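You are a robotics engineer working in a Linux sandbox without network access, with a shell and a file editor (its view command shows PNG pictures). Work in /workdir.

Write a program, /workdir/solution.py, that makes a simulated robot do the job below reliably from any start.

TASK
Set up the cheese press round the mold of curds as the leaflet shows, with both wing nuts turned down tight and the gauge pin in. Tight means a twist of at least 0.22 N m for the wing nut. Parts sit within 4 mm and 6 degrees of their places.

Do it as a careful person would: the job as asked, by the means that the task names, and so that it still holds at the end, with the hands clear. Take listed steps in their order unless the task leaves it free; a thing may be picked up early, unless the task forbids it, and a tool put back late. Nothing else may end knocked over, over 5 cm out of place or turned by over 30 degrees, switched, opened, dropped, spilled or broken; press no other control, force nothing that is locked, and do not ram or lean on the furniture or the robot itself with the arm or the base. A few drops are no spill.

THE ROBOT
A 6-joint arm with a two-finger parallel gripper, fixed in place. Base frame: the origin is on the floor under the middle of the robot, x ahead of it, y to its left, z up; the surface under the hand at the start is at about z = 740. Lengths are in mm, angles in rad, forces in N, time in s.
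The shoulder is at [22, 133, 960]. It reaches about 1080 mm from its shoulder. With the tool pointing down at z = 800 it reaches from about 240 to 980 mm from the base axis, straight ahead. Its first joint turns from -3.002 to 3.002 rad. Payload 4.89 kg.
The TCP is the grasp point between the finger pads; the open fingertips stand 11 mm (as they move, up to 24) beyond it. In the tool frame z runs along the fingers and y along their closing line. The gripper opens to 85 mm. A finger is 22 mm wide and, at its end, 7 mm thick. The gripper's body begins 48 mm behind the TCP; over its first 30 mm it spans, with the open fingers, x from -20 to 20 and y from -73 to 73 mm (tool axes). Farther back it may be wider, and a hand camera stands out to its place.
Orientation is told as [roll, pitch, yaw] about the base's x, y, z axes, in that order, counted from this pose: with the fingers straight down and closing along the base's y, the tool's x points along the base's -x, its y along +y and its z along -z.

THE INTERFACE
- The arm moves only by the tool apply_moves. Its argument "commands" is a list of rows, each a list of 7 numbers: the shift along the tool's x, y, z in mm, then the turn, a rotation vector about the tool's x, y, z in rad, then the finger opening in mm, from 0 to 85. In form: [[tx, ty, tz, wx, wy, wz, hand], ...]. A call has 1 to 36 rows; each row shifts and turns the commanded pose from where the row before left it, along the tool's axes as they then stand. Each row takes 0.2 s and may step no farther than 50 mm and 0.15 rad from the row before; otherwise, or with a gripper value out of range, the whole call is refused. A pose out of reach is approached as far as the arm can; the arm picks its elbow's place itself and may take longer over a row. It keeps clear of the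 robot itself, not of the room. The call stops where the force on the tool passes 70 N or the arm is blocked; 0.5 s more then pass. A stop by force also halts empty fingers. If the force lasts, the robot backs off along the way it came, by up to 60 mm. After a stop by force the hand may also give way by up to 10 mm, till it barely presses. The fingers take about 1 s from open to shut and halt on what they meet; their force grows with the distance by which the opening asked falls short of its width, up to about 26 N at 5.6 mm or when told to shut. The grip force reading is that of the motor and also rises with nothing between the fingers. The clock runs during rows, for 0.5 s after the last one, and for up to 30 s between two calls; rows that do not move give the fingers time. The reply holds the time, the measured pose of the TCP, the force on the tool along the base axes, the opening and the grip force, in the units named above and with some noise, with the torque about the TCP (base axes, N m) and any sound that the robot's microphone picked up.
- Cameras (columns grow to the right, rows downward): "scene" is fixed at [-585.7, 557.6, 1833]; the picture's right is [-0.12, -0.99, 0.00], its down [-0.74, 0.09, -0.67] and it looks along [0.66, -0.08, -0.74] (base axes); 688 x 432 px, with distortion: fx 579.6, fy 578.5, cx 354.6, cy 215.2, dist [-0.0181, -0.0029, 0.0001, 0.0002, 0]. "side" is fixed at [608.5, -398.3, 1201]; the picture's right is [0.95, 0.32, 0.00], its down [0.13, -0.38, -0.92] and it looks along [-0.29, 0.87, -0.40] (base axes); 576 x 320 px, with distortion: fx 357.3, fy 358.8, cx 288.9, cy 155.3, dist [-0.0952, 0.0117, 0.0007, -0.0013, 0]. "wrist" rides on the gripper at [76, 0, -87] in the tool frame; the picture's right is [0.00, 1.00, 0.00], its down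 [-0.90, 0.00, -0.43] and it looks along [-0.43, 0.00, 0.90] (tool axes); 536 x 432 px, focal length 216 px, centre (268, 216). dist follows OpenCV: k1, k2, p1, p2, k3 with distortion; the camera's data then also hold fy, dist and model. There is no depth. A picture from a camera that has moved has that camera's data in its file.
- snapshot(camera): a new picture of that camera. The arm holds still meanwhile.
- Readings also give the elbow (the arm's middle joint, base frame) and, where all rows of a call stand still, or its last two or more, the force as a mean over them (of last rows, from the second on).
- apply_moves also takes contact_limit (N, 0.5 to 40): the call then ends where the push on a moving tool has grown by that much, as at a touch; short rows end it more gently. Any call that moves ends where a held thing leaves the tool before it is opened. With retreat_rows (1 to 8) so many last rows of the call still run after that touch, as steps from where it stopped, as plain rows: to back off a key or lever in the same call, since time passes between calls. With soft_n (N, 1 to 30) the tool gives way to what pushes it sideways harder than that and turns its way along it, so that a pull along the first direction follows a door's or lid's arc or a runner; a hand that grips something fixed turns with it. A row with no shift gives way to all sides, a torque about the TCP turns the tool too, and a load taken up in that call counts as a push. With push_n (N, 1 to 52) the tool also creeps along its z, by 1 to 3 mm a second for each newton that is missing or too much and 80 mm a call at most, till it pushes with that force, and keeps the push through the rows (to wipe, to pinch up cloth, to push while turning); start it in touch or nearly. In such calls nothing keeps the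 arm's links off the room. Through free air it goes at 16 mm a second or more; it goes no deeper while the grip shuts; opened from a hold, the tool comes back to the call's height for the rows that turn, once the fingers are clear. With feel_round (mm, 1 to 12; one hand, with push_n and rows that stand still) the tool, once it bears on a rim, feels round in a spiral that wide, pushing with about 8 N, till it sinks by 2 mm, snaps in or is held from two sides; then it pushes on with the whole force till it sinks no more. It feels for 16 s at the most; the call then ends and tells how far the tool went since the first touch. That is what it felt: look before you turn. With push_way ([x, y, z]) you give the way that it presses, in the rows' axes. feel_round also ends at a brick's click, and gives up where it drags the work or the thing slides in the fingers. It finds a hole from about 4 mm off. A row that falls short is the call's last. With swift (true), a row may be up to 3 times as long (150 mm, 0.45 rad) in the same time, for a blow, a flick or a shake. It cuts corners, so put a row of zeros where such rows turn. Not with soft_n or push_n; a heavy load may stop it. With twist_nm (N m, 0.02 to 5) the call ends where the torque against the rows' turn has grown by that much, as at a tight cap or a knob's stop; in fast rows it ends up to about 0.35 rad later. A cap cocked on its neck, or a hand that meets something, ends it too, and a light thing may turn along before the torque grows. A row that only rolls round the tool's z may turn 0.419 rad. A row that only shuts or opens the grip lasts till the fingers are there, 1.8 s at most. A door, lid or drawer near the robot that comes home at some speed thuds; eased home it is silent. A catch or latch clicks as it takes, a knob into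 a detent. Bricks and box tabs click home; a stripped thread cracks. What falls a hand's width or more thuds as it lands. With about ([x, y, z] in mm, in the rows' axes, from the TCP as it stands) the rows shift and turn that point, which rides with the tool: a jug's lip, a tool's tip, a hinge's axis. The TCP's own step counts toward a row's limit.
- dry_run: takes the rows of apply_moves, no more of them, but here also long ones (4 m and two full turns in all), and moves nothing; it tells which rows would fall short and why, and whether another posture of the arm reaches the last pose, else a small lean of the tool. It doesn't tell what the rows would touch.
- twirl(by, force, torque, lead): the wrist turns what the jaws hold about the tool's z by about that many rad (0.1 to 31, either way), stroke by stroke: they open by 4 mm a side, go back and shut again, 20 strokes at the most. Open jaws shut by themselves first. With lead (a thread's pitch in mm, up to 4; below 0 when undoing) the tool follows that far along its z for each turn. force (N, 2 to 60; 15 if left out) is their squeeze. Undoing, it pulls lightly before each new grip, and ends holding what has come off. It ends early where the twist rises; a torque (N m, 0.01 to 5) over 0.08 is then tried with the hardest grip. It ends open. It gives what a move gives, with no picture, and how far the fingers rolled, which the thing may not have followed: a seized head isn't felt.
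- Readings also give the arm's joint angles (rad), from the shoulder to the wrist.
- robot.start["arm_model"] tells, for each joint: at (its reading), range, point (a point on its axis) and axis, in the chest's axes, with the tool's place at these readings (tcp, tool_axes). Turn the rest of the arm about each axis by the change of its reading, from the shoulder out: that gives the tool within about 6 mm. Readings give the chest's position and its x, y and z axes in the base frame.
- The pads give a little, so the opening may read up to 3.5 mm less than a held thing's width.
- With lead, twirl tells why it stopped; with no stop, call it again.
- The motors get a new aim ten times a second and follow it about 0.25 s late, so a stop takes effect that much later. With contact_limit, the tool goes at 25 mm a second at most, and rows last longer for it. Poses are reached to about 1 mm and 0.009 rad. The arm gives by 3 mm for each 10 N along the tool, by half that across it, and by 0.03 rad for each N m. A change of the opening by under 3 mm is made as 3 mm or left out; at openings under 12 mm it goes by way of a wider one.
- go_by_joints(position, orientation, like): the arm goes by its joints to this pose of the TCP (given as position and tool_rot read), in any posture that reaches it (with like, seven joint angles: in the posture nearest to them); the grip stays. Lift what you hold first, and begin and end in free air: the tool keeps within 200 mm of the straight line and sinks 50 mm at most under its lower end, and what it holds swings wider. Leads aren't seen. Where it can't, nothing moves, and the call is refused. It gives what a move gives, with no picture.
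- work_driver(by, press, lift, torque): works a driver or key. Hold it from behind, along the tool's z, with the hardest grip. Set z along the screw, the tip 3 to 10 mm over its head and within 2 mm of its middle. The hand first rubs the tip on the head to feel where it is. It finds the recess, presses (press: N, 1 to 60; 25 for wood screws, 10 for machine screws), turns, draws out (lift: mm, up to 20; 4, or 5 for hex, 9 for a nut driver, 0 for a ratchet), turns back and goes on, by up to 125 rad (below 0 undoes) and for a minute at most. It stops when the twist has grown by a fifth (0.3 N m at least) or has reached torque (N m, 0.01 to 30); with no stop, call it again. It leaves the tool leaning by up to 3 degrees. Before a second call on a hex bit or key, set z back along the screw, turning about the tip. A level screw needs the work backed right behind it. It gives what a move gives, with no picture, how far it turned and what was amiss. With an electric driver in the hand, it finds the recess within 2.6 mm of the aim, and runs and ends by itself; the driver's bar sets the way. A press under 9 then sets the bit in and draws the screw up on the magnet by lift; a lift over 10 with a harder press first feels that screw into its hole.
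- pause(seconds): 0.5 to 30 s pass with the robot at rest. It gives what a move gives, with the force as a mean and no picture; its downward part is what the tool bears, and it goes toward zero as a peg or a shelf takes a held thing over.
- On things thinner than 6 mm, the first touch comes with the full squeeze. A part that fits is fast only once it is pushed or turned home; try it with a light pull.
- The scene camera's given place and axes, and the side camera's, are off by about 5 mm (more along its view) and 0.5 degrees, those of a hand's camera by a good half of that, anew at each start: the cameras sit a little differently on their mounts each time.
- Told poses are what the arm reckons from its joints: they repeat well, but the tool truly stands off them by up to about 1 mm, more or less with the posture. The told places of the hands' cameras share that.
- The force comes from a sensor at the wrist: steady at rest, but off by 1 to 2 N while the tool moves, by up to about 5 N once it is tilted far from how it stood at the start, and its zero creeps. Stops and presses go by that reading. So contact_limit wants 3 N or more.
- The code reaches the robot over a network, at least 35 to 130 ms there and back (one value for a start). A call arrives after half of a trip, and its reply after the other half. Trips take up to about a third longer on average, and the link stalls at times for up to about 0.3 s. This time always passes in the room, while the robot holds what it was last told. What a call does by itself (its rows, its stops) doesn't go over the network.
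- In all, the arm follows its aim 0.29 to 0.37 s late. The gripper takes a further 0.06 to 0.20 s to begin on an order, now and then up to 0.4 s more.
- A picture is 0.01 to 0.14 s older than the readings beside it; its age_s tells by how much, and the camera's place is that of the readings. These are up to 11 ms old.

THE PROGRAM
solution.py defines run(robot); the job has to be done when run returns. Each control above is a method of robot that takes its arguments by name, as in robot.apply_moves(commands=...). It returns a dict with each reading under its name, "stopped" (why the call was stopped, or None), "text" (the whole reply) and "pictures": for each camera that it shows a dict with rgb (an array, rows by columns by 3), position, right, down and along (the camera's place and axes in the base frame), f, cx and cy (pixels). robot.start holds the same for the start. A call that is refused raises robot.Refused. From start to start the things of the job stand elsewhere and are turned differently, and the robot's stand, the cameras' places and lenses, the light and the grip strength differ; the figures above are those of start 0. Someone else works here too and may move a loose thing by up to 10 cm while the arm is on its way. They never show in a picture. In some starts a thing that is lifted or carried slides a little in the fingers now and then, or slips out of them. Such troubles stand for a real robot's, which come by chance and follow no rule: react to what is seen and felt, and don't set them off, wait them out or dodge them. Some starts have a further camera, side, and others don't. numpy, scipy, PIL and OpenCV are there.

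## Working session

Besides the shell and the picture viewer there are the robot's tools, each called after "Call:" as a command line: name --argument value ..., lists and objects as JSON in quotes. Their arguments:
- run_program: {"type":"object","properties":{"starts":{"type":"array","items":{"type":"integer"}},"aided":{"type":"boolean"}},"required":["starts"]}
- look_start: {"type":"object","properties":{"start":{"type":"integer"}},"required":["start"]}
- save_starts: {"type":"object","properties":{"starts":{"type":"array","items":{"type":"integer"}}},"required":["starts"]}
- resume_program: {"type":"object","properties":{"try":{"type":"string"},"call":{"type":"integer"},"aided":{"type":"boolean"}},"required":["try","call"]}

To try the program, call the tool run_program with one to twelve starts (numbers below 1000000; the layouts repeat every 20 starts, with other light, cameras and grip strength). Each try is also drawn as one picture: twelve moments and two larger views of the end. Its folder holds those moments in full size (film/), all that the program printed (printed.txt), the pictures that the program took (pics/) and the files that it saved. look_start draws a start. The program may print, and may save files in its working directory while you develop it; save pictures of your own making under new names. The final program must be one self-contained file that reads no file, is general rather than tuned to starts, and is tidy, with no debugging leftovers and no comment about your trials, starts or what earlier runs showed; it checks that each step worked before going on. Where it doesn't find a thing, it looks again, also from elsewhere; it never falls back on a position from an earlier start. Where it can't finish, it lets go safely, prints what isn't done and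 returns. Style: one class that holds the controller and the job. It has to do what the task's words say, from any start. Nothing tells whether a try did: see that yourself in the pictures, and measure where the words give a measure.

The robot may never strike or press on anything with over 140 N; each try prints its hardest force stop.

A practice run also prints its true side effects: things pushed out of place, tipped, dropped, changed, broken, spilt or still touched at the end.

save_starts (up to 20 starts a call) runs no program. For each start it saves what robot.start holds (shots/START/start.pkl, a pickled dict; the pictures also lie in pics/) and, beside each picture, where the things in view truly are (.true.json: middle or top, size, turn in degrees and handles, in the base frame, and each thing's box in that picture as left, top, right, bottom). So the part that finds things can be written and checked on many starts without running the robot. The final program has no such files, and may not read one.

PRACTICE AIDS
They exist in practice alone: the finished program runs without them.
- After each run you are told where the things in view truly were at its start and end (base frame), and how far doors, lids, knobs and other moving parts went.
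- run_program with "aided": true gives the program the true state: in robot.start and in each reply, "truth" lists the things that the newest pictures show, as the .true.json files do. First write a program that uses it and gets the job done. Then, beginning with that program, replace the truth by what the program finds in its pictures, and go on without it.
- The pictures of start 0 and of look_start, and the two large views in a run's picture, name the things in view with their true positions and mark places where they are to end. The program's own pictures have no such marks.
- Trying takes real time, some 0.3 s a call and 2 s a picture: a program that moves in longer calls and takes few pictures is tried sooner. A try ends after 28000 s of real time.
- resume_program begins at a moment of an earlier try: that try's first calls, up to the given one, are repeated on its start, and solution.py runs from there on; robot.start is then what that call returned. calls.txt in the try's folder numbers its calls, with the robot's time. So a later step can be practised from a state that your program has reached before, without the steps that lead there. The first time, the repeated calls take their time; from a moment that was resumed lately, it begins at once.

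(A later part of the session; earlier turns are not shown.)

```bash
cd /workdir; cat src/7_hands.py
```

```text
    # ------------------------------------------------------------------------ taking things

    def grasps(self, thing, pinches):
        """The free ways to take a thing by these pinches, best first."""
        everything, found = np.vstack([self.obstacles(thing), self.mat_edge()]), []
        points = everything[np.linalg.norm(everything - thing.pose[:3, 3], axis=1) < 260]
        small = thing.kind in SMALL
        for way, twist in product(pinches, np.radians(np.arange(-180, 180, 15)) if small else [0]):
            frame = thing.pose @ way.frame @ pose(axes=turn(twist * Y))
            slope = np.arcsin(np.clip(frame[2, 1], -1, 1))
            skew = np.clip(slope, -0.33, 0.33) if thing.kind == "nut" and way.direct else 0.0
            axes = turn(skew * unit(np.cross(Z, frame[:3, 1]))) @ frame[:3, :3]
            lean = angle_between(axes[:, 2], -Z)
            lying_nut = thing.kind == "nut" and way.direct and thing.pose[2, 2] < 0.5
            if lean > (0.14 if lying_nut else 0.85) or small and abs(slope - skew) > 0.45:
                continue
            if lying_nut:
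                axes = swing(axes[:, 2], -Z) @ axes
            for aside, play in product((0, 4, -4, 7, -7) if small else [0], (12, 7)):
                beyond = way.depth + way.width / 2 * abs(np.sin(skew))
                tool = pose(frame[:3, 3] - axes @ (aside, 0, fingertip(way.width) - beyond), axes)
                openings = (way.width, way.width + play)
                short = max(0, 0.6 - min(self.headroom(tool, w) for w in openings)) / np.cos(lean)
                if short > way.depth - way.least:
                    continue
                tool = tool @ pose(-short * Z)
                gap = min(self.clearance(tool @ pose(-back * Z), openings[1], points) for back in (0, 20))
                if gap > 1.0:
                    cost = (lean + 0.7 * abs(twist) * way.direct + 0.25 * max(0, 3 - way.depth + short)
                            + 0.2 * max(0, 6 - gap) + 0.03 * max(0, 18 - gap) + 0.008 * aside ** 2 + 0.15 * (play < 12)
                            + 0.02 * abs(way.frame[0, 3]) * (thing.kind in BARS)
                            + 0.05 * angle_between(-axes[:, 0], tool[:3, 3] * (1, 1, 0))
                            + sum(abs((tool - other) * (20, 20, 20, 1)).max() < 5 for other in self.failed))
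                    found.append(SimpleNamespace(tool=tool, width=way.width, opening=openings[1], cost=cost))
        for grasp in sorted(found, key=lambda grasp: grasp.cost):
            before = grasp.tool @ pose(-STANDOFF * Z)
            if (self.clearance(before, grasp.opening, points) > 1.0
                    and all(self.arm_is_free(self.posture(tool), everything) for tool in (grasp.tool, before))):
                yield grasp

    def pick(self, thing, grasp):
        """Takes a thing, after a last look at it, and lifts it a little."""
        self.failed.append(grasp.tool)
        self.opening = grasp.opening
        self.travel(grasp.tool @ pose(-STANDOFF * Z))
        views = self.among([self.view()], thing.pose[:3, 3], thing)
        frame = fit(thing.part, thing.pose, views, (2, 2, 0.1, 0.01, 0.01, 0.03))
        if agreement(thing.part, frame, views) < 0.25 or flat_distance(frame[:3, 3], thing.pose[:3, 3]) > 3:
            raise Setback(f"the {thing.kind} is no longer where it was")
        goal, thing.pose = frame @ inverse(thing.pose) @ grasp.tool, frame
        self.reach(goal, grasp)
        self.set_fingers(grasp.width - 9)
        if not -3.6 < self.reading["grip_width"] - grasp.width < 2.5:
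            raise Setback(f"the {thing.kind} is not properly between the fingers")
        tool = self.tool()
        squared = pose(tool[:3, 3], swing(tool[:3, 1], goal[:3, 1]) @ tool[:3, :3])
        self.held, self.grip, self.width = thing, inverse(squared) @ frame, self.reading["grip_width"]
        self.grip[1, 3] = (inverse(goal) @ frame)[1, 3]
        if self.feel(30 * Z, 10.0, 15.0):
            if self.holding():
                self.glide(tool)
                self.let_go()
            raise Setback(f"the {thing.kind} doesn't come along")
        self.failed.pop()

    def reach(self, goal, grasp):
        """Brings the open fingers gently round a thing; where they have to go low, they feel for the floor."""
        room, shut = self.headroom(grasp.tool, grasp.opening), self.headroom(grasp.tool, grasp.width)
        low = shut < 1.5
        if not self.feel(carry(goal, -9 * Z) - self.tool()[:3, 3], 3.0, 5.0):
            self.align(goal @ pose(-7 * Z))
            touched = self.feel(7 * goal[:3, 2]) or low and self.feel(-(room + 3) * Z)
            if (goal[:3, 3] - self.tool()[:3, 3]) @ goal[:3, 2] < 2.5:
                if touched or low:
                    self.shift((room - shut + 0.5) * Z)
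                return
        raise Setback("something is in the way of the fingers")

    def take(self, step):
        """Gets a step's part into the fingers, in a grip from which it can be put in its place."""
        for _ in range(4):
            thing = self.find(step.kind)
            pinches, slot = PINCHES[thing.kind], self.slot(step)
            failures = sum(flat_distance(tool[:3, 3], thing.pose[:3, 3]) < 20 for tool in self.failed)
            if failures % 3 == 2 and self.push_clear(thing):
                continue
            for grasp in islice(self.grasps(thing, [way for way in pinches if way.direct]), 16):
                if self.placings(thing, inverse(grasp.tool) @ thing.pose, grasp.width, slot):
                    return self.pick(thing, grasp)
            grasp = next(self.grasps(thing, pinches), None)
            if grasp:
                self.pick(thing, grasp)
                self.lay_aside()
            elif not self.push_clear(thing):
                break
        raise Setback(f"no grip on the {step.kind} would do")

    def push_clear(self, thing):
        """Pushes a small thing that lies in a tight spot into the open; tells whether there was a way to."""
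        place, points, own = thing.pose[:3, 3], self.obstacles(thing), carry(thing.pose, thing.part.skin)
        room = cKDTree(np.vstack([points, self.mat_edge()])[:, :2])
        ways = sorted(ROUND, key=lambda way: -room.query(place[:2] + 35 * way[:2])[0])
        for way, side in product(ways[:12] * (thing.kind in SMALL), (1, -1)):
            behind_it = place + (((own - place) @ way).min() - 16) * way
            tools = [pose(behind_it + along * way, tool_axes(heading(side * way))) for along in range(0, 41, 8)]
            start = shifted(tools[0], (2 - min(self.headroom(tool, 12) for tool in tools)) * Z)
            if (start[2, 3] - fingertip(12) < own[:, 2].max() - 3
                    and self.floor(own + 35 * way).max() <= self.floor(place[None])[0]
                    and all(self.clearance(shifted(start, along * way), 12, points) > 3 for along in (0, 20, 40))
                    and self.arm_is_free(self.posture(start), points)):
                self.opening = 12.0
                self.travel(shifted(start, 30 * Z))
                if not self.feel(-30 * Z, 2.0):
                    self.feel(40 * way, 2.0)
                    thing.pose = shifted(thing.pose, 35 * way)
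                self.shift(30 * Z)
                self.failed.append(pose(place))
                return True
        return False

    def let_go(self, play=12.0, back=35.0):
        """Opens the fingers and draws them back."""
        thing, tool = self.held, self.tool()
        thing.pose = tool @ self.grip
        self.held = self.grip = None
        self.set_fingers(self.width + play)
        self.shift(-back * tool[:3, 2], 12.0)

    def lay_aside(self):
        """Lays the held thing on a free spot of the mat, where it is easy to take again."""
        thing, points = self.held, self.obstacles()
        axes = DOWN @ self.grip[:3, :3]
        axis = axes[:, 2]
        upright = (abs(axis[2]) if thing.kind in REVERSIBLE else axis[2]) > 0.6 or thing.kind not in SMALL
        tilt = rotvec(swing(axis, Z * np.sign(axis[2]) if upright else axis * (1, 1, 0) + 0.01 * X))
        axes = turn(tilt / max(1, np.linalg.norm(tilt))) @ axes
        margin = min(thing.part.radius + 25, 140)
        spots = chart(self.mat.pose, (420 - margin, 160 - margin), 20.0).cells.reshape(-1, 3)
        room = cKDTree(points[:, :2]).query(spots[:, :2])[0] - thing.part.radius
        merit = np.minimum(room, 70) - 0.03 * np.linalg.norm(spots - self.tool()[:3, 3], axis=1)
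        for spot, swerve in product(spots[np.argsort(-merit)[:30]], (0, 0.8, -0.8, 1.6, -1.6, 2.4, -2.4, 3.1)):
            front = (axes @ inverse(self.grip)[:3, :3])[:, 0] if upright else -axes[:, 2]
            laid = pose(spot, turn((heading(-spot) - heading(front) + swerve) * Z) @ axes)
            tool = shifted(laid, (spot[2] - carry(laid, thing.part.skin)[:, 2].min()) * Z) @ inverse(self.grip)
            over = shifted(tool, (10 + max(0, -self.headroom(tool, self.width))) * Z)
            if (self.clearance(tool, self.width + 12, points, self.grip) > 8
                    and self.arm_is_free(self.posture(tool), points) and self.way_to(over)):
                self.travel(over)
                self.feel(-16 * Z)
                self.shift(Z)
                return self.let_go()
        raise Setback(f"no free spot for the {thing.kind}")

    # ------------------------------------------------------------------------ putting things in place

    def slot(self, step):
        """Where a step's part is to sit: as near the middle as the things that guide it allow."""
        guides = self.known(step.guide)
        if step.guide == "rod":
            guides = [make_thing("rod", self.base.pose @ pose((x, 0, ROD_TOP)))
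                      for x in ([step.x] if step.x else [-ROD_X, ROD_X])]
        ideal = self.base.pose @ pose((step.x, 0, step.height))
        off = (np.mean([guide.pose[:3, 3] for guide in guides], axis=0) - ideal[:3, 3]) * (1, 1, 0)
        off -= unit(off) * min(0.5, np.linalg.norm(off))
        return SimpleNamespace(pose=shifted(ideal, off), drop=step.drop, guides=guides)

    def placings(self, thing, grip, width, slot):
        """Tool poses that bring a thing in this grip down to a slot, best first.

        Each comes with how far above its seat the thing has to be let go. A level tool has its
        camera below or beside it, which keeps the wrist on the robot's side of the press.
        """
        points, found = self.obstacles(thing), []
        spins = (0, np.pi) if thing.kind in BARS else np.radians(np.arange(0, 360, 15))
        flips = (0, np.pi) if thing.kind in REVERSIBLE else (0,)
        for spin, flip in product(spins, flips):
            tool = slot.pose @ pose(axes=turn(spin * Z) @ turn(flip * X)) @ inverse(grip)
            joints = self.posture(tool) if tool[2, 2] < 0.25 and tool[2, 0] < 0.85 else None
            if joints is None or self.posture(shifted(tool, (slot.drop + HOVER) * Z)) is None:
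                continue
            for short in np.r_[0, 1.5, 3:slot.drop - 22:3]:
                raised = shifted(tool, short * Z)
                gap = min(self.clearance(raised, w, points) for w in (width, width + 12))
                if gap > 0.8 and self.arm_is_free(arm_joints(self.arm, raised, joints), points):
                    cost = (0.03 * short + 0.05 * max(0, 10 - gap) + angle_between(tool[:3, 2], -Z)
                            + 0.1 * np.abs(joints - self.joints()).max() + np.cos(joints[4]) ** 2)
                    found.append(SimpleNamespace(tool=tool, short=short, cost=cost))
                    break
        return sorted(found, key=lambda placing: placing.cost)

    def study_grip(self, view):
        """How the held thing sits in the fingers, and whether it has slid there."""
        part, frame, views = self.held.part, view.tool @ self.grip, [behind(view, [], 1)]
        axes = view.tool[:3, :3]
        kept = fit(part, frame, views, (1.0, 0.3, 0.1, 0.01, 0.01, 0.01), axes)
        shifts, rough = grid(12, 1.0)[:, [0, 2, 1]] @ axes.T, []
        for angle in np.arange(-0.5, 0.51, 0.1):
            swung = view.tool @ pose(axes=turn(angle * Y)) @ self.grip
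            swung = shifted(swung, (frame - swung)[:3, 3] * (self.held.kind in SMALL))
            scores = sweep(part, swung, views, shifts, 1.3) - 0.004 * np.linalg.norm(shifts, axis=1)
            rough.append((scores.max() - 0.05 * abs(angle), shifted(swung, shifts[scores.argmax()])))
        slid = fit(part, max(rough, key=lambda item: item[0])[1], views, (3, 0.3, 3, 0.01, 0.1, 0.01), axes)
        has_slid = agreement(part, slid, views) > agreement(part, kept, views) + 0.12
        return inverse(view.tool) @ (slid if has_slid else kept), has_slid

    def study_slot(self, slot, view):
        """Corrects a slot by the edges that are to guide the held thing, as seen from above."""
        was, now = [guide.pose[:3, 3] for guide in slot.guides], []
        for guide in slot.guides:
            views = self.among([view], guide.pose[:3, 3], self.base, guide)
            frame = fit(guide.part, guide.pose, views, (1, 1, 0.05, 1e-3, 1e-3, 0.003))
            trusted = view.tool[2, 2] < -0.7 and agreement(guide.part, frame, views) > 0.3
            now.append((frame if trusted else guide.pose)[:3, 3])
        spin = heading(now[-1] - now[0]) - heading(was[-1] - was[0]) if len(now) > 1 else 0.0
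        slot.pose = nudged(slot.pose, np.r_[np.mean(now, 0) - np.mean(was, 0), 0, 0, spin])

    def shows_press(self, view):
        """Whether a view shows the base and all that is on it where they were."""
        stack = [self.base] + [thing for thing in self.things if thing.step]
        return sum(evidence(thing.part, thing.pose, self.among([view], thing.pose[:3, 3], thing))
                   for thing in stack) > 0

    def aim(self, step):
        """Carries the held thing over its slot; returns that slot and the placing that fits what is seen."""
        thing, followed = self.held, False
        for _ in range(4):
            slot = self.slot(step)
            placing = next(iter(self.placings(thing, self.grip, self.width, slot)), None)
            if placing is None:
                break
            own = inverse(slot.pose) @ placing.tool @ self.grip
            hover = shifted(placing.tool, (slot.drop + HOVER) * Z + 32 * placing.tool[:3, 1] * (thing.kind in BARS))
            over_rods = self.base.pose[2, 3] + ROD_TOP + 15 - carry(hover @ self.grip, thing.part.skin)[:, 2].min()
            for lift in (over_rods, 0) if over_rods > 15 else (0,):
                self.travel(shifted(hover, lift * Z))
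                view = self.view()
                grip, has_slid = self.study_grip(view)
                if has_slid:
                    self.grip = grip
                    break
                if not followed and not self.shows_press(view):
                    self.follow_base()
                    followed = True
                    break
            else:
                self.study_slot(slot, view)
                self.grip, placing.tool = grip, slot.pose @ own @ inverse(grip)
                return slot, placing
        raise Setback(f"the {thing.kind} can't be brought to its place")

    def tap(self, seated, start, end):
        """Comes down over a pose, from one height above it toward another, till it touches.

        Returns the height that is left, and the way that the touch has pushed the hand aside.
        """
        rise = seated[2, 3] + start - self.tool()[2, 3]
        if rise > 1:
            self.shift(rise * Z)
        self.align(shifted(seated, start * Z))
        tool, force, depths = self.tool(), self.force(), [1]
        while depths[-1] < start - end - 0.5:
            depths.append(depths[-1] + (2 if 8 < depths[-1] < start - end - 8 else 1))
        self.send([shifted(tool, -depth * Z) for depth in depths], contact_limit=4.0)
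        aside = (self.tool() - tool)[:3, 3] + 0.15 * (self.force() - force)
        return self.tool()[2, 3] - seated[2, 3], aside[:2]

    def lower(self, slot, placing):
        """Feels the held thing's way down to its seat, by taps at the likeliest places."""
        kind, seated = self.held.kind, placing.tool
        rim, end, enough = slot.drop, placing.short or -1.5, placing.short + min(2, slot.drop / 2)
        self.align(shifted(seated, (rim + 12) * Z))
        if kind == "nut":       # it sinks so little that the rod's tip has to be felt first
            rim = self.tap(shifted(seated, 4.5 * seated[:3, 1]), rim + 6, rim - 7)[0]
            end, enough = rim - 5, rim - 2
        spins = np.array([-1, 0, 1] if kind in BARS else [0])
        taps = np.vstack([grid(3.3, 1.0) + (*(seated[:2, 3].round() - seated[:2, 3]), spin) for spin in spins])
        holes = np.vstack([grid(3.6, 0.5) + spin * Z for spin in np.unique(np.r_[spins, spins / 2])])
        apart = holes - taps[:, None]
        misses = np.linalg.norm(apart[..., :2], axis=2) + 0.8 * abs(apart[..., 2])
        chances = np.exp(-0.5 * ((holes / (1.3, 1.3, 0.7)) ** 2).sum(1))
        start, tried, patience = rim + 4, [], 5
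        while len(tried) < 24 and patience:
            best = (np.exp(-(misses / 0.9) ** 2) @ chances).argmax()
            tool = nudged(seated, np.r_[taps[best, :2], 0, 0, 0, taps[best, 2] * SMALLEST[5]])
            left, aside = self.tap(tool, start, end)
            if left <= enough or not self.holding():
                return
            tried.append((left, tool))
            chances *= 1 - 0.95 * np.exp(-(misses[best] / 1.0) ** 4)
            if np.linalg.norm(aside) > 0.45:
                chances *= np.where(apart[best, :, :2] @ aside > 0, 1, 0.3)
            if rim - left > min(slot.drop / 4, 4):
                chances *= np.where(misses[best] < 1.7, 1, 0.02)
            patience -= patience < 5 or rim - left > min(slot.drop / 4, 4) or slot.drop < 4
            start = min(left + 4, rim + 4)
        if patience == 5:
            raise Setback(f"the {kind} doesn't go in")
        self.tap(min(tried, key=lambda item: item[0])[1], start, end)

    def check(self, thing, slot):
        """Looks whether a thing that was let go has come to rest in its slot."""
        place = slot.pose[:3, 3]
        views = self.among(self.look_at(place, ((0, 55), (0, -55))), place, thing)
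        if not views:
            raise Setback(f"the {thing.kind} can't be looked at")
        spins = np.arange(0, np.pi, 0.26) if thing.kind == "nut" else [0]
        seat = pose(place, levelled(thing.pose)[:3, :3])
        fits = [fit(thing.part, seat @ pose(axes=turn(spin * Z)), views, (1.5, 1.5, 0.7, 0.02, 0.02, 0.3))
                for spin in spins]
        caught = [fit(thing.part, shifted(seat, z * Z), views, (2, 2, 2, 0.1, 0.1, 0.3))
                  for z in np.arange(6, slot.drop + 4, 4.0)]
        scores = [agreement(thing.part, frame, views) for frame in fits] + [
            agreement(thing.part, frame, views) - 0.1 for frame in caught]
        thing.pose = (fits + caught)[np.argmax(scores)]
        off = thing.pose[:3, 3] - place
        if max(scores) < 0.3 or np.hypot(*off[:2]) > 3 or abs(off[2]) > 3:
            raise Setback(f"the {thing.kind} is not in its place")
        thing.pose = levelled(shifted(thing.pose, -off[2] * Z))

    def install(self, step):
        """Does one of the leaflet's steps."""
        self.take(step)
        thing = self.held
        slot, placing = self.aim(step)
        self.lower(slot, placing)
        self.let_go()
        self.check(thing, slot)
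        thing.step, thing.turned = step, 0.0
        if thing.kind == "nut":
            self.turn_down(thing)
```

```bash
cd /workdir; cat devlib.py tdev.py show.sh rv.py sub.py build.py
```

```text
import pickle,time,os,numpy as np,cv2
NAMES={'cheese press base':'base','whey dish':'dish','curd mold':'mold','follower disc':'follower','pusher block':'pusher','press bar':'press bar','top bar':'top bar','spring seat':'seat','press spring':'spring','brass collar':'collar','gauge pin':'pin','wing nut':'nut'}
np.set_printoptions(precision=2,suppress=True,linewidth=200)
def log(*a):
    with open('log.txt','a') as f: print(*a,file=f)
class Spy:
    def __init__(s,robot,n=0): s.r=robot; s.n=n; s.start=robot.start; s.Refused=robot.Refused; s.truth=robot.start.get('truth'); s.shots=[]; s.quiet=False
    def __getattr__(s,name):
        f=getattr(s.r,name)
        def call(**k):
            r=f(**k); s.n+=1
            if r.get('truth'): s.truth=r['truth']
            if name!='snapshot' and 'position' in r:
                o={a:b for a,b in k.items() if a!='commands'}
                s.last=r
                log('  #%d R%.0f %s n=%d %s t=%.0f p=%s r=%s F=%s M=%s w=%.1f g=%.0f j6=%.2f %s %s'%(s.n,time.time()-T0,name[:5],len(k.get('commands',[])),o or '',r['clock'],np.array(r['position']),np.degrees(r['tool_rot']).round(1),np.array(r['ft_force']),np.array(r['torque']),r['grip_width'],r['grip_force'],r['joint angles'][-1],r['stopped'] or '',{a:b for a,b in r.items() if a not in('clock','position','tool_rot','ft_force','torque','grip_width','grip_force','joint angles','elbow','chest position','chest axes','stopped','text','pictures','truth','mean force',"joints allow a turn about the tool's z of") and not a.startswith('stopped')} or ''))
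            elif name=='snapshot': s.shots.append(s.n); log('  #%d R%.0f snap %s'%(s.n,time.time()-T0,k['camera']))
            return r
        return call
def save(c,name,**extra):
    d={k:v for k,v in vars(c).items() if k!='robot'}
    pickle.dump((d,c.robot.n,extra,os.getcwd()),open('/workdir/ck/%s.pkl'%name,'wb')); print('ck',name,c.robot.n)
def load(cls,robot,name):
    d,n,extra,cwd=pickle.load(open('/workdir/ck/%s.pkl'%name,'rb'))
    c=cls.__new__(cls); vars(c).update(d); c.robot=Spy(robot,n); return c,extra
def tru(c,kind):
    return [(x['centre'],x['yaw'],x['tilt']) for x in c.robot.truth if NAMES.get(x['name'])==kind]

import sys,functools,traceback
def brief(v):
    if isinstance(v,(float,np.floating)): return '%.2f'%v
    if isinstance(v,(list,tuple)): return '('+' '.join(brief(x) for x in v)+')'
    return str(v).replace('\n','')
def watch(cls,spec,G):
    """log expressions over the locals of methods when they return or raise"""
    M=sys.monitoring; M.use_tool_id(3,'dev'); codes={}
    def report(name,frame,ret,how=''):
        L=dict(G,**dict(frame.f_locals),ret=ret,tru=tru); out=[]
        for e in spec[name].split(';'):
            try: out.append(brief(eval(e,L)))
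            except Exception as x: out.append('?')
        log('#%d'%L['self'].robot.n,name+how,*out)
    def on_return(code,off,ret): report(codes[code],sys._getframe(1),ret)
    M.register_callback(3,M.events.PY_RETURN,on_return)
    for name in spec:
        f=getattr(cls,name); codes[f.__code__]=name; M.set_local_events(3,f.__code__,M.events.PY_RETURN)
        def wrap(f=f,name=name):
            @functools.wraps(f)
            def g(*a,**k):
                try: return f(*a,**k)
                except Exception as e:
                    tb=e.__traceback__.tb_next
                    report(name,tb.tb_frame,None,' FAILED[%s]'%e); raise
            return g
        setattr(cls,name,wrap())
def near_truth(c,thing):
    ts=tru(c,thing.kind) if c.robot.truth else []
    if not ts: return '-'
    t=min(ts,key=lambda t:np.linalg.norm(np.array(t[0])-thing.pose[:3,3]))
    return 'err%s T%s'%((thing.pose[:3,3]-t[0]).round(1),t[2])
SPEC={
 'calibrate_camera':'self.table;self.base.pose[:3,3];self.mount_error[:3,3];[agreement(self.base.part,self.base.pose,[v]) for v in views]',
 'survey':'carry(inverse(self.base.pose),self.mat.pose[:3,3]);self.missing(LARGE+SMALL);[(t.kind,near_truth(self,t),"ev%.0f"%t.evidence,"t%.0f"%np.degrees(np.arccos(np.clip(t.pose[2,2],-1,1)))) for t in self.things if t.kind in LARGE+SMALL]',
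 'follow_base':'seen;ret',
 'scan':'carry(inverse(self.base.pose),place)[:2].round();self.missing(LARGE+SMALL)',
 'find':'kind;ret.seen;ret.evidence;ret.pose[:3,3];"axis";ret.pose[2,2];near_truth(self,ret)',
 'take':'step.kind;failures;grasp.cost',
 'push_clear':'thing.kind;ret;way',
 'pick':'thing.kind;"z";grasp.tool[:3,2];"seen";agreement(thing.part,frame,views);"w";grasp.width;self.reading["grip_width"];"grip";self.grip[:3,3]',
 'reach':'room;shut;touched;self.tool()[:3,3]-goal[:3,3]',
 'lay_aside':'thing.kind;spot;upright',
 'study_grip':'self.held.kind;has_slid;agreement(part,kept,views);agreement(part,slid,views);(inverse(view.tool)@kept-self.grip)[:3,3];(inverse(view.tool)@slid-self.grip)[:3,3];np.degrees(rotvec(inverse(view.tool)@slid@inverse(self.grip)))',
 'study_slot':'agreement(guide.part,frame,views);np.array(now)-np.array(was)',
 'shows_press':'ret;sum(evidence(t.part,t.pose,self.among([view],t.pose[:3,3],t)) for t in stack)',
 'aim':'thing.kind;placing.short;placing.tool[:3,2]',
 'tap':'seated[:2,3];start;end;ret',
 'check':'thing.kind;max(scores[:len(fits)]);max(scores[len(fits):]+[0]);off;carry(inverse(self.base.pose),thing.pose[:3,3]);near_truth(self,thing)',
 'stroke':'first;angle;twist;nut.turned;stiff',
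 'turn_down':'there;nut.tight;near_truth(self,nut)',
 'recover':'',
 'advance':'step.kind;self.reading["clock"];time.time()-T0;time.process_time()',
}
T0=time.time()
def drive(G,robot,ck=None,prepare=None,spec={},limit=6300,most=14):
    """run the job with logging and a checkpoint after each step; ck resumes from one"""
    cls=G['CheesePress']; G=dict(G,near_truth=near_truth,time=time,T0=T0)
    watch(cls,dict(SPEC,**spec),G); record(cls)
    advance=cls.advance; tag=os.path.basename(os.getcwd()).replace('start',''); trouble=[]
    def stepped(c):
        if time.time()-T0>limit or len(trouble)>=most: raise TimeoutError
        try: advance(c)
        except Exception as e:
            trouble.append(e)
            if not isinstance(e,G['Setback']): log(traceback.format_exc()); print('BUG',repr(e))
            raise G['Setback'](str(e))
        keep(c,'%s_%d'%(tag,c.robot.n))
    cls.advance=stepped
    if ck:
        c,_=load(cls,robot,ck); c.reading=robot.start if 'position' in robot.start else c.reading
        for t in c.things+[c.mat]: t.part=G['PARTS'][t.kind]
    else: c=cls(Spy(robot))
    if prepare: prepare(c)
    try: c.work()
    except TimeoutError: print('CUT OFF at',c.steps_left()[0].kind)
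    print('real %.0f s, cpu %.0f s, setbacks'%(time.time()-T0,time.process_time()),[str(e)[:60] for e in trouble])
def keep(c,name):
    d={k:v for k,v in vars(c).items() if k!='robot'}
    d['reading']={k:v for k,v in d['reading'].items() if k!='pictures'}
    pickle.dump((d,c.robot.n,{},os.getcwd()),open('/workdir/ck/%s.pkl'%name,'wb'))

def record(cls):
    """note which snapshots each look took, for analysis offline"""
    look=cls.look_at; looks=[]
    def noted(c,place,*a,**k):
        first=len(c.robot.shots); views=look(c,place,*a,**k)
        looks.append(dict(by=sys._getframe(1).f_code.co_name,place=np.array(place),shots=list(range(first,len(c.robot.shots))),n=c.robot.n,truth=c.robot.truth,
                          things=[(t.kind,t.pose.copy()) for t in c.things]))
        pickle.dump(looks,open('looks.pkl','wb')); return views
    cls.look_at=noted
import sys; sys.path.insert(0,"/workdir")
import devlib
def run(robot):
    devlib.drive(globals(),robot,limit=6000,most=12)
#!/bin/bash
# show.sh run [pattern]: the log without plain moves
grep -v '^  #' runs/$1*/log.txt | cut -c1-200
"""reload pictures of a run with the calibration of a checkpoint"""
from viz import *
import viz
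np.set_printoptions(precision=2,suppress=True,linewidth=200)
def pic(path):
    j=json.load(open(path+'.json')); j['rgb']=cv2.imread(path+'.png')[:,:,::-1].copy(); return j
def state(name):
    d,n,extra,cwd=pickle.load(open('/workdir/ck/%s.pkl'%name,'rb'))
    c=CheesePress.__new__(CheesePress); vars(c).update(d); return c
def vw(c,path,w=85):
    c.reading=dict(c.reading,grip_width=w); return c.view(pic(path))
def runload(run):
    """controller after the survey, all wrist pictures in snapshot order, and the looks"""
    tag=run.replace('start','')
    ck=sorted(glob.glob('/workdir/ck/%s_*.pkl'%tag),key=lambda f:int(f[:-4].split('_')[-1]))[0]
    c=state(os.path.basename(ck)[:-4])
    for t in c.things+[c.mat]: t.part=PARTS[t.kind]
    files=sorted(f[:-5] for f in glob.glob('/workdir/runs/%s/pics/*.json'%run) if not os.path.basename(f).startswith('000') and not f.endswith('.true.json'))
    files.sort(key=lambda f:int(os.path.basename(f).split('_')[0]))
    looks=pickle.load(open('/workdir/runs/%s/looks.pkl'%run,'rb'))
    return c,files,looks
import os
def sub(p,*pairs):
    s=open(p).read()
    for a,b in pairs:
        assert s.count(a)==1,(p,a,s.count(a)); s=s.replace(a,b)
    open(p,'w').write(s)
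import glob,sys
src=''.join(open(f).read() for f in sorted(glob.glob('/workdir/src/[0-9]_*.py')))
src=src.rstrip()+'\n'
open('/workdir/core.py','w').write(src)
if len(sys.argv)>1:
    open('/workdir/solution.py','w').write(src+('' if sys.argv[1]=='final' else '\n\n'+open(sys.argv[1]).read()))
```

```bash
cd /workdir; ./show.sh 029_start42 | grep -v '^#[0-9]* \(study_\|shows_press\|reach\|aim\|take\)' | cut -c1-170
```

```text
#13 calibrate_camera 740.52 [574.17 581.5  778.52] [2.56 1.34 0.1 ] (0.82 0.82 0.77 0.71)
#29 scan [363. -60.] (seat spring nut)
#35 scan [-375. -231.] (seat spring nut)
#41 scan [ 215. -173.] (seat spring nut)
#47 scan [-438.  -78.] (seat spring nut)
#53 scan [184.  -6.] (seat spring nut)
#59 scan [-419. -101.] (seat spring nut)
#65 scan [ 189. -222.] (nut)
#71 scan [465. 115.] (nut)
#77 scan [ 391. -152.] (nut)
#83 scan [-552.  -61.] (nut)
#89 scan [473.  53.] (nut)
#95 scan [527. -24.] (nut)
#101 scan [525.  33.] (nut)
#101 survey [-11.4  -72.74 -26.01] (nut) ((dish err[-0.4 -1.6  0.5] T0 ev402 t0) (mold err[ 1.  -1.1  1. ] T0 ev359 t0) (follower err[ 1.5 -0.4  1. ] T0 ev226 t0) (press 
#101 advance dish 267.50 1017.07 87.16
#107 find dish 0.68 528.74 [407.28 759.8  761.91] axis 1.00 err[ 0.3 -0.2 -1.1] T0
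#115 pick dish z [ 0.  0. -1.] seen 0.63 w 4 3.20 grip [ 0.43 63.5  23.32]
#122 tap [572. 518.] 7 -1.50 (-0.06 [-0.33 -0.42])
#128 check dish 0.64 0.45 [-0.44 -0.75 -0.7 ] [ 0.59 -0.42 11.68] err[ 0.3 -0.2  0.2] T0
#128 advance dish 320.50 1210.43 89.64
#134 find mold 0.69 340.87 [265.71 802.29 785.01] axis 1.00 err[ 0.7 -0.7  1. ] T0
#141 pick mold z [-0.  0. -1.] seen 0.72 w 4 4.00 grip [ -0.03 -43.5   36.57]
#150 tap [534. 594.] 7 -1.50 (0.71 [-0.49  0.07])
#156 check mold 0.72 0.42 [-0.32 -0.68 -0.29] [ 0.4 -0.5 37. ] err[ 1.1 -0.1  0.5] T0
#156 advance mold 361.40 1360.73 91.59
#162 find follower 0.65 165.77 [294.1  653.62 767.01] axis 1.00 err[ 1.1 -0.4  1. ] T0
#170 pick follower z [ 0.  0. -1.] seen 0.64 w 25 25.60 grip [ 0.3  -0.   21.07]
#179 tap [574. 581.] 29 -1.50 (0.83 [0.23 0.72])
#185 check follower 0.69 0.60 [ 0.31 -1.18 -0.45] [ 1.32 -0.78 58.7 ] err[ 0.5 -1.   0.2] T0
#185 advance follower 404.20 1496.83 93.18
#191 find pusher 0.66 101.68 [180.17 678.69 771.51] axis 1.00 err[ 0.2 -0.3  0.5] T0
#199 pick pusher z [-0. -0. -1.] seen 0.65 w 54 54.00 grip [ 0.23 -0.   22.27]
#209 tap [574. 581.] 23 -1.50 (-0.74 [0.34 0.1 ])
#215 check pusher 0.73 0.61 [ 0.07  0.16 -0.22] [ 0.24 -0.26 73.  ] err[ 0.2 -0.9  0.5] T0
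#215 advance pusher 446.30 1640.61 94.88
#221 find press bar 0.85 446.48 [374.71 490.96 760.51] axis 1.00 err[ 0.7 -0.   0.5] T0
#229 pick press bar z [-0. -0. -1.] seen 0.83 w 34 34.00 grip [ 0.18 -0.   18.16]
#236 tap [576. 581.] 88 -1.50 (83.48 [ 0.27 -0.36])
#240 tap [577. 581.] 87.48 -1.50 (83.78 [-0.38  0.02])
#244 tap [576. 580.] 87.78 -1.50 (83.78 [-0.34  0.19])
#248 tap [575. 580.] 87.78 -1.50 (53.08 [0.03 0.59])
#252 tap [575. 581.] 57.08 -1.50 (51.18 [-0.38 -0.28])
#256 tap [575. 580.] 55.18 -1.50 (48.68 [-0.03  0.19])
#259 tap [575. 580.] 52.68 -1.50 (46.38 [ 0.34 -0.64])
#263 tap [575. 580.] 50.38 -1.50 (49.68 [-0.03 -0.32])
#267 tap [575. 580.] 53.68 -1.50 (51.08 [0.59 0.35])
#273 check press bar 0.84 0.58 [-0.5  -1.39 -0.74] [  0.81  -0.29 100.  ] err[ 0.5 -0.3  0.5] T0
#273 advance press bar 532.60 2088.37 97.06
#279 find seat 0.75 79.43 [627.18 171.8  744.52] axis 1.00 err[ 1.2 -1.2  0.5] T0
#289 pick seat z [-0. -0. -1.] seen 0.58 w 25.60 25.30 grip [-0.65 -0.   20.08]
#294 tap [639. 511.] 72 1.50 (12.79 [-0.65 -0.13])
#298 tap [638. 511.] 16.79 1.50 (1.19 [-0.15 -0.11])
#304 check seat 0.69 0.62 [-0.09 -0.22 -0.16] [ 95.57   0.37 112.  ] err[ 0.4 -0.3  0.5] T0
#304 advance seat 589.30 2332.09 99.40
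#310 find seat 0.77 80.54 [589.8  307.02 756.51] axis 1.00 err[ 0.8 -1.   0.5] T0
#320 pick seat z [-0. -0. -1.] seen 0.63 w 25.60 25.60 grip [ 0.37 -0.   20.08]
#326 tap [511. 652.] 72 1.50 (67.08 [-0.34 -0.78])
#330 tap [510. 651.] 71.08 1.50 (1.28 [-0.36  0.09])
#336 check seat 0.73 0.63 [ 0.08 -0.8  -0.4 ] [-94.12   0.25 112.  ] err[ 0.4 -0.3  0.5] T0
#336 advance seat 644.70 2562.02 102.08
#342 find spring 0.56 108.55 [781.19 364.28 768.51] axis 1.00 err[ 0.2 -0.7  0.5] T0
#350 pick spring z [-0.  0. -1.] seen 0.52 w 17 18.10 grip [-0.27  0.   22.67]
#358 tap [638. 511.] 64 -1.50 (-0.48 [-0.26 -0.55])
#364 check spring 0.47 0.34 [-0.14  0.17  0.99] [ 95.12  -0.9  132.  ] err[ 0.2 -0.9  0.5] T0
#364 advance spring 691.20 2693.52 105.18
#370 find spring 0.57 103.80 [543.1  291.48 768.51] axis 1.00 err[ 1.1 -0.5  0.5] T0
#378 pick spring z [ 0. -0. -1.] seen 0.45 w 17 17.70 grip [-0.27  0.   20.98]
#387 tap [502. 665.] 64 -1.50 (41.72 [-0.24 -0.06])
#391 tap [503. 666.] 45.72 -1.50 (42.12 [ 0.15 -0.46])
#395 tap [503. 665.] 46.12 -1.50 (45.52 [ 0.28 -0.43])
#398 tap [503. 665.] 49.52 -1.50 (49.72 [ 0.22 -0.03])
#402 tap [502. 666.] 53.72 -1.50 (42.62 [ 1.01 -1.21])
#406 tap [502. 665.] 46.62 -1.50 (41.62 [ 0.52 -0.62])
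#412 check FAILED[the spring is not in its place] spring 0.25 0.44 [ 0.88 -2.25 28.94] [-92.75  -0.89 160.94] err[ 0.5 -0.1 -0.5] T0
#412 advance FAILED[the spring is not in its place] spring 762.90 3079.02 109.31
#414 recover ?
#420 find spring 0.52 88.65 [509.62 648.27 940.73] axis 1.00 err[-0.4 -0.7  0.7] T0
#427 pick spring z [-0.04  0.01 -1.  ] seen 0.45 w 17 17.70 grip [-0.28 -0.01 21.6 ]
#434 tap [510. 650.] 64 -1.50 (0.04 [-0.04 -0.8 ])
#440 check spring 0.43 0.32 [ 1.34  0.42 -0.57] [-93.68   0.57 132.  ] err[-0.1 -0.4  0.5] T0
#440 advance spring 809.00 3227.34 113.48
#446 find top bar 0.87 483.95 [803.07 419.82 758.51] axis 1.00 err[ 0.1 -1.2  0.5] T0
#455 pick top bar z [-0.  0. -1.] seen 0.81 w 28 27.90 grip [-0.18  0.   17.78]
#461 tap [575. 580.] 32 -1.50 (-0.44 [-0.16  0.23])
#467 check top bar 0.82 0.53 [-0.51 -0.26 -1.32] [  0.12  -0.74 154.  ] err[ 0.7 -1.1  0.5] T0
#467 advance top bar 856.50 3419.63 114.89
#473 find collar 0.83 85.31 [621.53 232.64 756.51] axis 1.00 err[ 0.5 -0.4  0.5] T0
#483 pick collar z [-0. -0. -1.] seen 0.56 w 21.60 21.70 grip [-0.23 -0.   19.78]
#489 tap [638. 511.] 20 1.50 (2.40 [0.04 0.21])
#495 check collar 0.62 0.52 [-0.03 -0.36  0.68] [ 95.55  -0.43 164.  ] err[ 0.8 -0.9  0.5] T0
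#495 advance collar 901.00 3592.45 116.77
#501 find collar 0.77 74.87 [780.68 272.8  756.51] axis 1.00 err[ 0.7 -1.2  0.5] T0
#511 pick collar z [-0. -0. -1.] seen 0.52 w 21.60 22.00 grip [-0.57 -0.   19.88]
#518 tap [509. 650.] 20 1.50 (2.21 [-0.12  0.29])
#524 check collar 0.67 0.59 [-0.11 -0.33  0.15] [-94.38  -1.21 164.  ] err[ 0.1 -0.1  0.5] T0
#524 advance collar 947.40 3776.57 118.74
#530 find nut 0.52 53.66 [666.06 304.85 760.46] axis -0.00 err[ 1.1 -0.2  0.5] T90
#539 pick nut z [ 0. -0. -1.] seen 0.48 w 42 41.20 grip [ 3.31  0.   14.33]
#545 follow_base 0.62 False
#551 tap [626.03 505.14] 10 -3 (4.18 [0.04 0.12])
#554 tap [629. 502.] 8.18 -0.82 (1.41 [-0.59  0.64])
#560 check nut 0.61 0.31 [-0.49 -0.37  0.04] [ 94.93  -0.61 182.5 ] err[ 1.  -0.6  0. ] T0
#565 stroke -1.45 3.14 0.00 3.14 False
#567 stroke -1.45 3.14 0.00 6.28 False
#569 stroke -1.45 3.14 0.00 9.43 False
#571 stroke -1.44 3.14 0.00 12.56 False
#573 stroke -1.45 3.14 0.00 15.70 False
#575 stroke -1.45 3.14 0.00 18.84 False
#577 turn_down True False err[ 1.  -0.6 -0.7] T0
#577 advance nut 1055.00 4537.84 122.22
#593 scan [183.  -1.] (nut)
#599 scan [-141.    9.] (nut)
#605 scan [465. 114.] (nut)
#611 scan [-439. -227.] (nut)
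#617 scan [ 471. -159.] (nut)
#623 scan [-475. -234.] (nut)
#629 scan [-304. -237.] (nut)
#635 scan [470.  54.] (nut)
#641 scan [-553.  -60.] (nut)
#647 scan [-418.  -52.] (nut)
#653 scan [526. -22.] (nut)
#659 scan [519.  29.] (nut)
#659 find FAILED[the nut is nowhere to be seen] nut ? ? ? axis ? ?
#659 advance FAILED[the nut is nowhere to be seen] nut 1285.50 5129.90 197.26
#661 recover ?
#677 scan [187.  -4.] ()
#683 find nut 0.53 56.82 [696.4  446.23 761.01] axis 0.00 err[ 0.4 -0.8  0. ] T90
#693 pick nut z [ 0. -0. -1.] seen 0.56 w 42 41.60 grip [ 4.04  0.   13.7 ]
#699 follow_base 0.66 False
#706 tap [496.21 647.23] 10 -3 (3.56 [-0.07  0.13])
#710 tap [499. 643.] 7.56 -1.44 (3.14 [-0.74  0.03])
#713 tap [498. 644.] 7.14 -1.44 (0.74 [ 0.3  -0.48])
#719 check nut 0.60 0.26 [-0.63  0.29 -0.15] [-95.64  -0.26 182.5 ] err[ 0.7 -0.   0. ] T0
#724 stroke -1.65 3.14 0.00 3.14 False
#726 stroke -1.65 3.14 0.00 6.28 False
#728 stroke -1.65 3.14 0.00 9.42 False
#730 stroke -1.65 3.14 0.00 12.56 False
#732 stroke -1.65 3.13 0.00 15.70 False
#734 stroke -1.65 3.14 0.00 18.83 False
#736 turn_down True False err[ 0.7 -0.  -0.7] T0
#736 advance nut 1446.50 5867.07 208.80
#741 stroke -1.67 3.14 0.00 21.98 False
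#743 stroke -1.67 3.14 0.00 25.12 False
#745 stroke -1.67 3.14 0.00 28.26 False
#747 stroke -1.67 3.14 0.00 31.40 False
#752 stroke -1.67 3.15 0.05 34.54 True
#807 stroke -1.66 1.75 0.51 36.30 True
#809 turn_down True True err[ 0.7 -1.   0.5] T0
#809 advance pin 1589.40 7375.77 209.85
```

```bash
cd /workdir; sed -n '/#736 advance/,$p' runs/029_start42/log.txt | cut -c1-220 | awk 'NR<22 || NR%4==0' | sed 's/apply //; s/r=\[[^]]*\]//'
```

```text
#736 advance nut 1446.50 5867.07 208.80
  #737 R5878 n=24  t=1452 p=[509.7 651.4 996.2]  F=[-0.9  0.7  0.7] M=[-0.12 -0.16  0.02] w=48.1 g=0 j6=-1.67  
  #738 R5880 n=2  t=1453 p=[509.7 650.2 994.4]  F=[0.6 0.6 0.2] M=[-0.1   0.06  0.03] w=48.1 g=0 j6=-1.67  
  #739 R5882 n=1  t=1454 p=[509.6 651.2 995.3]  F=[ 1.   0.4 -0.1] M=[-0.08  0.12  0.02] w=48.1 g=0 j6=-1.67  
  #740 R5887 n=6 {'contact_limit': 5.0} t=1456 p=[509.5 651.3 977.9]  F=[0.1 0.7 0.1] M=[-0.12  0.    0.03] w=48.1 g=0 j6=-1.67  
  #741 R5923 n=9 {'twist_nm': 0.4} t=1459 p=[509.6 651.2 977.3]  F=[0.2 0.8 3.5] M=[-0.23 -0.06  0.06] w=16.7 g=23 j6=1.48  
#741 stroke -1.67 3.14 0.00 21.98 False
  #742 R5934 n=9  t=1462 p=[509.6 651.2 977.1]  F=[0.  0.3 0.2] M=[-0.06 -0.03  0.02] w=48.1 g=0 j6=-1.67  
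  #743 R5969 n=9 {'twist_nm': 0.4} t=1465 p=[509.7 651.2 976.7]  F=[0.4 1.2 3.2] M=[-0.1  -0.01  0.06] w=16.7 g=23 j6=1.47  
#743 stroke -1.67 3.14 0.00 25.12 False
  #744 R5980 n=9  t=1468 p=[509.7 651.4 976.2]  F=[-0.3  1.4  0. ] M=[-0.2  -0.08  0.03] w=48.1 g=0 j6=-1.67  
  #745 R6033 n=9 {'twist_nm': 0.4} t=1472 p=[510.  651.1 975.4]  F=[0.4 0.6 0. ] M=[-0.18  0.02  0.05] w=16.7 g=23 j6=1.47  
#745 stroke -1.67 3.14 0.00 28.26 False
  #746 R6045 n=9  t=1475 p=[509.9 651.6 975.6]  F=[0.6 1.2 0.2] M=[-0.18  0.06  0.03] w=48.1 g=0 j6=-1.67  
  #747 R6092 n=9 {'twist_nm': 0.4} t=1478 p=[509.9 651.4 974.7]  F=[0.1 1.2 0.3] M=[-0.23 -0.02  0.06] w=16.7 g=22 j6=1.47  
#747 stroke -1.67 3.14 0.00 31.40 False
  #748 R6105 n=9  t=1481 p=[509.9 651.5 974.7]  F=[0.5 0.5 0. ] M=[-0.09  0.03  0.03] w=48.1 g=0 j6=-1.67  
  #749 R6202 n=34 {'twist_nm': 0.4} t=1490 p=[509.7 651.4 974.5]  F=[-0.8  1.5  1. ] M=[-0.3  -0.15  0.09] w=16.7 g=22 j6=-0.87  
  #750 R6297 n=34 {'twist_nm': 0.34} t=1497 p=[509.7 651.4 974.4]  F=[0.3 0.8 0.3] M=[-0.13  0.01  0.07] w=16.7 g=23 j6=-0.07  
  #751 R6397 n=34 {'twist_nm': 0.36} t=1505 p=[509.7 651.5 974.2]  F=[0.2 0.7 0. ] M=[-0.09  0.04  0.09] w=16.7 g=22 j6=0.73  
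  #752 R6495 n=31 {'twist_nm': 0.34} t=1512 p=[509.7 651.4 974.5]  F=[0.  1.2 0.2] M=[-0.24 -0.02  0.08] w=16.3 g=21 j6=1.48  
  #754 R6597 n=34 {'twist_nm': 0.4} t=1525 p=[509.7 651.5 974.5]  F=[0.4 0.5 0.8] M=[-0.1   0.05  0.23] w=16.7 g=24 j6=-0.87  
  #758 R6643 n=2  t=1530 p=[509.8 651.5 974.5]  F=[0.2 0.  0.4] M=[-0.03 -0.02  0.29] w=16.7 g=24 j6=-0.78  
  #762 R6696 n=34 {'twist_nm': 0.15} t=1534 p=[509.8 651.4 974.5]  F=[0.2 0.6 0.8] M=[-0.15  0.01  0.  ] w=16.7 g=24 j6=-0.69 stopped in row 5: the torque grew by the amount asked; the commanded p
  #766 R6752 n=2  t=1539 p=[509.8 651.5 974.5]  F=[0.4 0.  0.1] M=[-0.04  0.02  0.29] w=16.7 g=24 j6=-0.62  
  #770 R6813 n=2  t=1544 p=[509.8 651.4 974.5]  F=[0.  0.3 0.6] M=[-0.11 -0.02  0.28] w=16.7 g=24 j6=-0.55  
  #774 R6870 n=2  t=1548 p=[509.9 651.4 974.5]  F=[-0.3  0.5  0.3] M=[-0.13 -0.1   0.36] w=16.7 g=24 j6=-0.48  
  #778 R6924 n=2  t=1553 p=[509.9 651.4 974.5]  F=[ 0.9  0.5 -0.2] M=[-0.13  0.09  0.39] w=16.7 g=24 j6=-0.41  
  #782 R6983 n=2  t=1558 p=[509.9 651.4 974.5]  F=[1.  0.4 1.2] M=[-0.13  0.09  0.45] w=17.3 g=23 j6=-0.34  
  #786 R7038 n=2  t=1562 p=[509.9 651.3 974.5]  F=[0.3 0.5 0.6] M=[-0.11 -0.01  0.44] w=16.7 g=24 j6=-0.27  
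  #790 R7101 n=34 {'twist_nm': 0.15} t=1567 p=[509.9 651.3 974.5]  F=[0.3 0.8 0.6] M=[-0.16  0.01  0.12] w=16.7 g=24 j6=-0.20 stopped in row 4: the torque grew by the amount asked; the commanded p
  #794 R7164 n=2  t=1572 p=[509.9 651.3 974.5]  F=[0.1 0.8 0.4] M=[-0.15 -0.12  0.48] w=17.3 g=24 j6=-0.13  
  #798 R7221 n=2  t=1577 p=[509.8 651.3 974.5]  F=[0.7 0.4 0.3] M=[-0.1   0.04  0.42] w=16.7 g=24 j6=-0.06  
  #802 R7285 n=2  t=1581 p=[509.8 651.3 974.4]  F=[0.9 0.3 0.1] M=[-0.13 -0.02  0.5 ] w=17.3 g=24 j6=0.02  
  #806 R7346 n=2  t=1586 p=[509.8 651.4 974.4]  F=[0.2 0.3 0.3] M=[-0.13 -0.03  0.47] w=17.3 g=24 j6=0.07  
  #809 R7376 n=1  t=1589 p=[ 509.8  651.2 1004.6]  F=[0.2 0.5 0.8] M=[-0.1   0.    0.01] w=48.5 g=0 j6=0.11  
```

```bash
cd /workdir; ./show.sh 029_start23 | grep -v '^#[0-9]* \(study_\|shows_press\|reach\|aim\|take\)' | cut -c1-150 | awk '!/scan/ || /18[0-9]\./' | head -90
```

```text
#13 calibrate_camera 739.92 [431.4  600.87 777.92] [ 3.44  1.31 -0.64] (0.79 0.82 0.76 0.73)
#53 scan [ 189. -198.] (spring)
#83 survey [ -0.68 -35.35 -26.01] (spring) ((dish err[-1.  -1.4 -0.1] T0 ev382 t0) (mold err[47.6 68.8  0.4] T0 ev344 t0) (follower err[ 1.   0.1 -0.4
#83 advance dish 191.90 832.25 66.78
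#89 find dish 0.60 448.78 [300.29 795.04 762.91] axis 1.00 err[-0.7  0.  -0.1] T0
#97 pick dish z [ 0.  0. -1.] seen 0.58 w 4 3.60 grip [ -0.28 -63.5   23.38]
#106 tap [463. 656.] 7 -1.50 (-0.81 [ 0.15 -0.18])
#112 check dish 0.66 0.55 [ 0.49 -0.06 -0.92] [ 0.43  0.29 11.69] err[-0.1 -0.2 -0.4] T0
#112 advance dish 249.50 1058.73 71.47
#124 find mold 0.70 348.11 [112.2  767.81 784.41] axis 1.00 err[ 0.2 -0.2  0.4] T0
#131 pick mold z [ 0.  0. -1.] seen 0.74 w 4 4.10 grip [  0.32 -43.5   36.95]
#139 tap [390. 611.] 7 -1.50 (0.83 [-0.15  0.5 ])
#145 check mold 0.64 0.54 [ 0.71  0.65 -0.79] [ 0.21  1.23 37.  ] err[ 0.4  0.6 -0.1] T0
#145 advance mold 299.10 1237.66 78.65
#151 find follower 0.71 198.51 [124.01 614.6  763.09] axis 0.97 err[ 1.  -0.4 -0.9] T14
#159 pick follower z [ 0.16  0.18 -0.97] seen 0.60 w 25 26.00 grip [ 0.27  0.   22.29]
#168 tap [432. 601.] 29 -1.50 (0.33 [0.39 0.29])
#174 check follower 0.66 0.52 [ 0.61 -0.7  -0.67] [ 1.21  0.22 58.7 ] err[ 0.4 -0.8 -0.4] T0
#174 advance follower 338.70 1361.34 79.96
#180 find pusher 0.69 110.04 [215.01 684.1  770.91] axis 1.00 err[ 0.   0.1 -0.1] T0
#187 pick pusher z [-0.  0. -1.] seen 0.67 w 54 53.20 grip [-0.24  0.   22.95]
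#197 tap [431. 601.] 23 -1.50 (-0.73 [-0.18 -0.05])
#203 check pusher 0.73 0.63 [ 0.11 -0.03 -0.47] [-0.3   0.16 73.  ] err[ 0.3  0.2 -0.1] T0
#203 advance pusher 380.20 1489.64 81.67
#209 find press bar 0.87 464.12 [325.12 494.75 759.91] axis 1.00 err[ 0.1 -0.3 -0.1] T0
#217 pick press bar z [-0.  0. -1.] seen 0.87 w 34 34.00 grip [-0.19 -0.   17.47]
#224 tap [432. 600.] 88 -1.50 (53.65 [-0.09  0.59])
#228 tap [432. 601.] 57.65 -1.50 (53.75 [-0.01  0.21])
#231 tap [431. 601.] 57.75 -1.50 (53.65 [ 0.03 -0.08])
#236 tap [431. 600.] 57.65 -1.50 (-0.45 [ 0.41 -0.23])
#242 check press bar 0.84 0.74 [-0.47 -0.1  -0.6 ] [  0.19  -0.64 100.  ] err[ 0.1 -0.7 -0.1] T0
#242 advance press bar 446.10 1736.95 83.60
#248 find seat 0.76 81.63 [421.58 264.04 743.92] axis 1.00 err[-0.4  0.  -0.1] T0
#258 pick seat z [-0. -0. -1.] seen 0.64 w 25.60 25.60 grip [ 0.59  0.   20.58]
#264 tap [500. 535.] 72 1.50 (66.38 [-0.86 -0.17])
#268 tap [499. 534.] 70.38 1.50 (1.28 [-0.15 -0.06])
#274 check seat 0.66 0.29 [-0.59 -0.   -0.02] [ 94.81   0.35 112.  ] err[-0.4 -0.  -0.1] T0
#274 advance seat 500.20 1920.78 85.99
#280 find seat 0.73 73.47 [674.16 273.13 755.91] axis 1.00 err[-0.8  0.1 -0.1] T0
#289 pick seat z [-0. -0. -1.] seen 0.57 w 25.60 25.60 grip [-7.22 -0.   20.12]
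#296 tap [357. 664.] 72 1.50 (2.40 [ 0.49 -0.4 ])
#302 check seat 0.70 0.60 [ 0.65  0.33 -0.04] [-94.95   0.2  112.  ] err[ 0.5 -0.8 -0.1] T0
#302 advance seat 553.00 2084.03 88.60
#308 find spring 0.57 101.47 [640.48 450.92 767.91] axis 1.00 err[-0.5 -0.1 -0.1] T0
#316 pick spring z [ 0. -0. -1.] seen 0.51 w 17 17.60 grip [ 0.01  0.   22.27]
#323 tap [499. 534.] 64 -1.50 (-0.91 [0.08 0.21])
#329 check spring 0.47 0.32 [0.72 0.48 0.08] [ 95.35   0.06 132.  ] err[-0.2 -0.6 -0.1] T0
#329 advance spring 599.60 2234.76 92.57
#351 scan [ 186. -198.] (spring)
#401 find FAILED[the spring is nowhere to be seen] spring ? ? ? axis ? ?
#401 advance FAILED[the spring is nowhere to be seen] spring 779.80 2785.79 156.50
#403 recover ?
#419 scan [182.  21.] (spring)
#425 scan [ 186. -198.] (spring)
#463 scan [ 263. -180.] (spring)
#481 find FAILED[the spring is nowhere to be seen] spring ? ? ? axis ? ?
#481 advance FAILED[the spring is nowhere to be seen] spring 987.00 3409.02 222.58
#483 recover ?
#499 scan [182.  21.] (spring)
#505 scan [ 189. -201.] (spring)
#556 find FAILED[the spring is nowhere to be seen] spring ? ? ? axis ? ?
#556 advance FAILED[the spring is nowhere to be seen] spring 1174.80 4252.78 281.15
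#558 recover ?
#580 scan [ 186. -198.] (spring)
#636 find FAILED[the spring is nowhere to be seen] spring ? ? ? axis ? ?
#636 advance FAILED[the spring is nowhere to be seen] spring 1380.30 4889.43 350.79
#638 recover ?
#654 scan [182.  21.] (spring)
#660 scan [ 186. -198.] (spring)
#692 scan [ 263. -183.] (spring)
#716 find FAILED[the spring is nowhere to be seen] spring ? ? ? axis ? ?
#716 advance FAILED[the spring is nowhere to be seen] spring 1589.30 5431.62 423.57
#718 recover ?
#734 scan [182.  21.] (spring)
#740 scan [ 189. -201.] (spring)
#798 find FAILED[the spring is nowhere to be seen] spring ? ? ? axis ? ?
#798 advance FAILED[the spring is nowhere to be seen] spring 1794.30 6179.74 490.40
#800 recover ?
```

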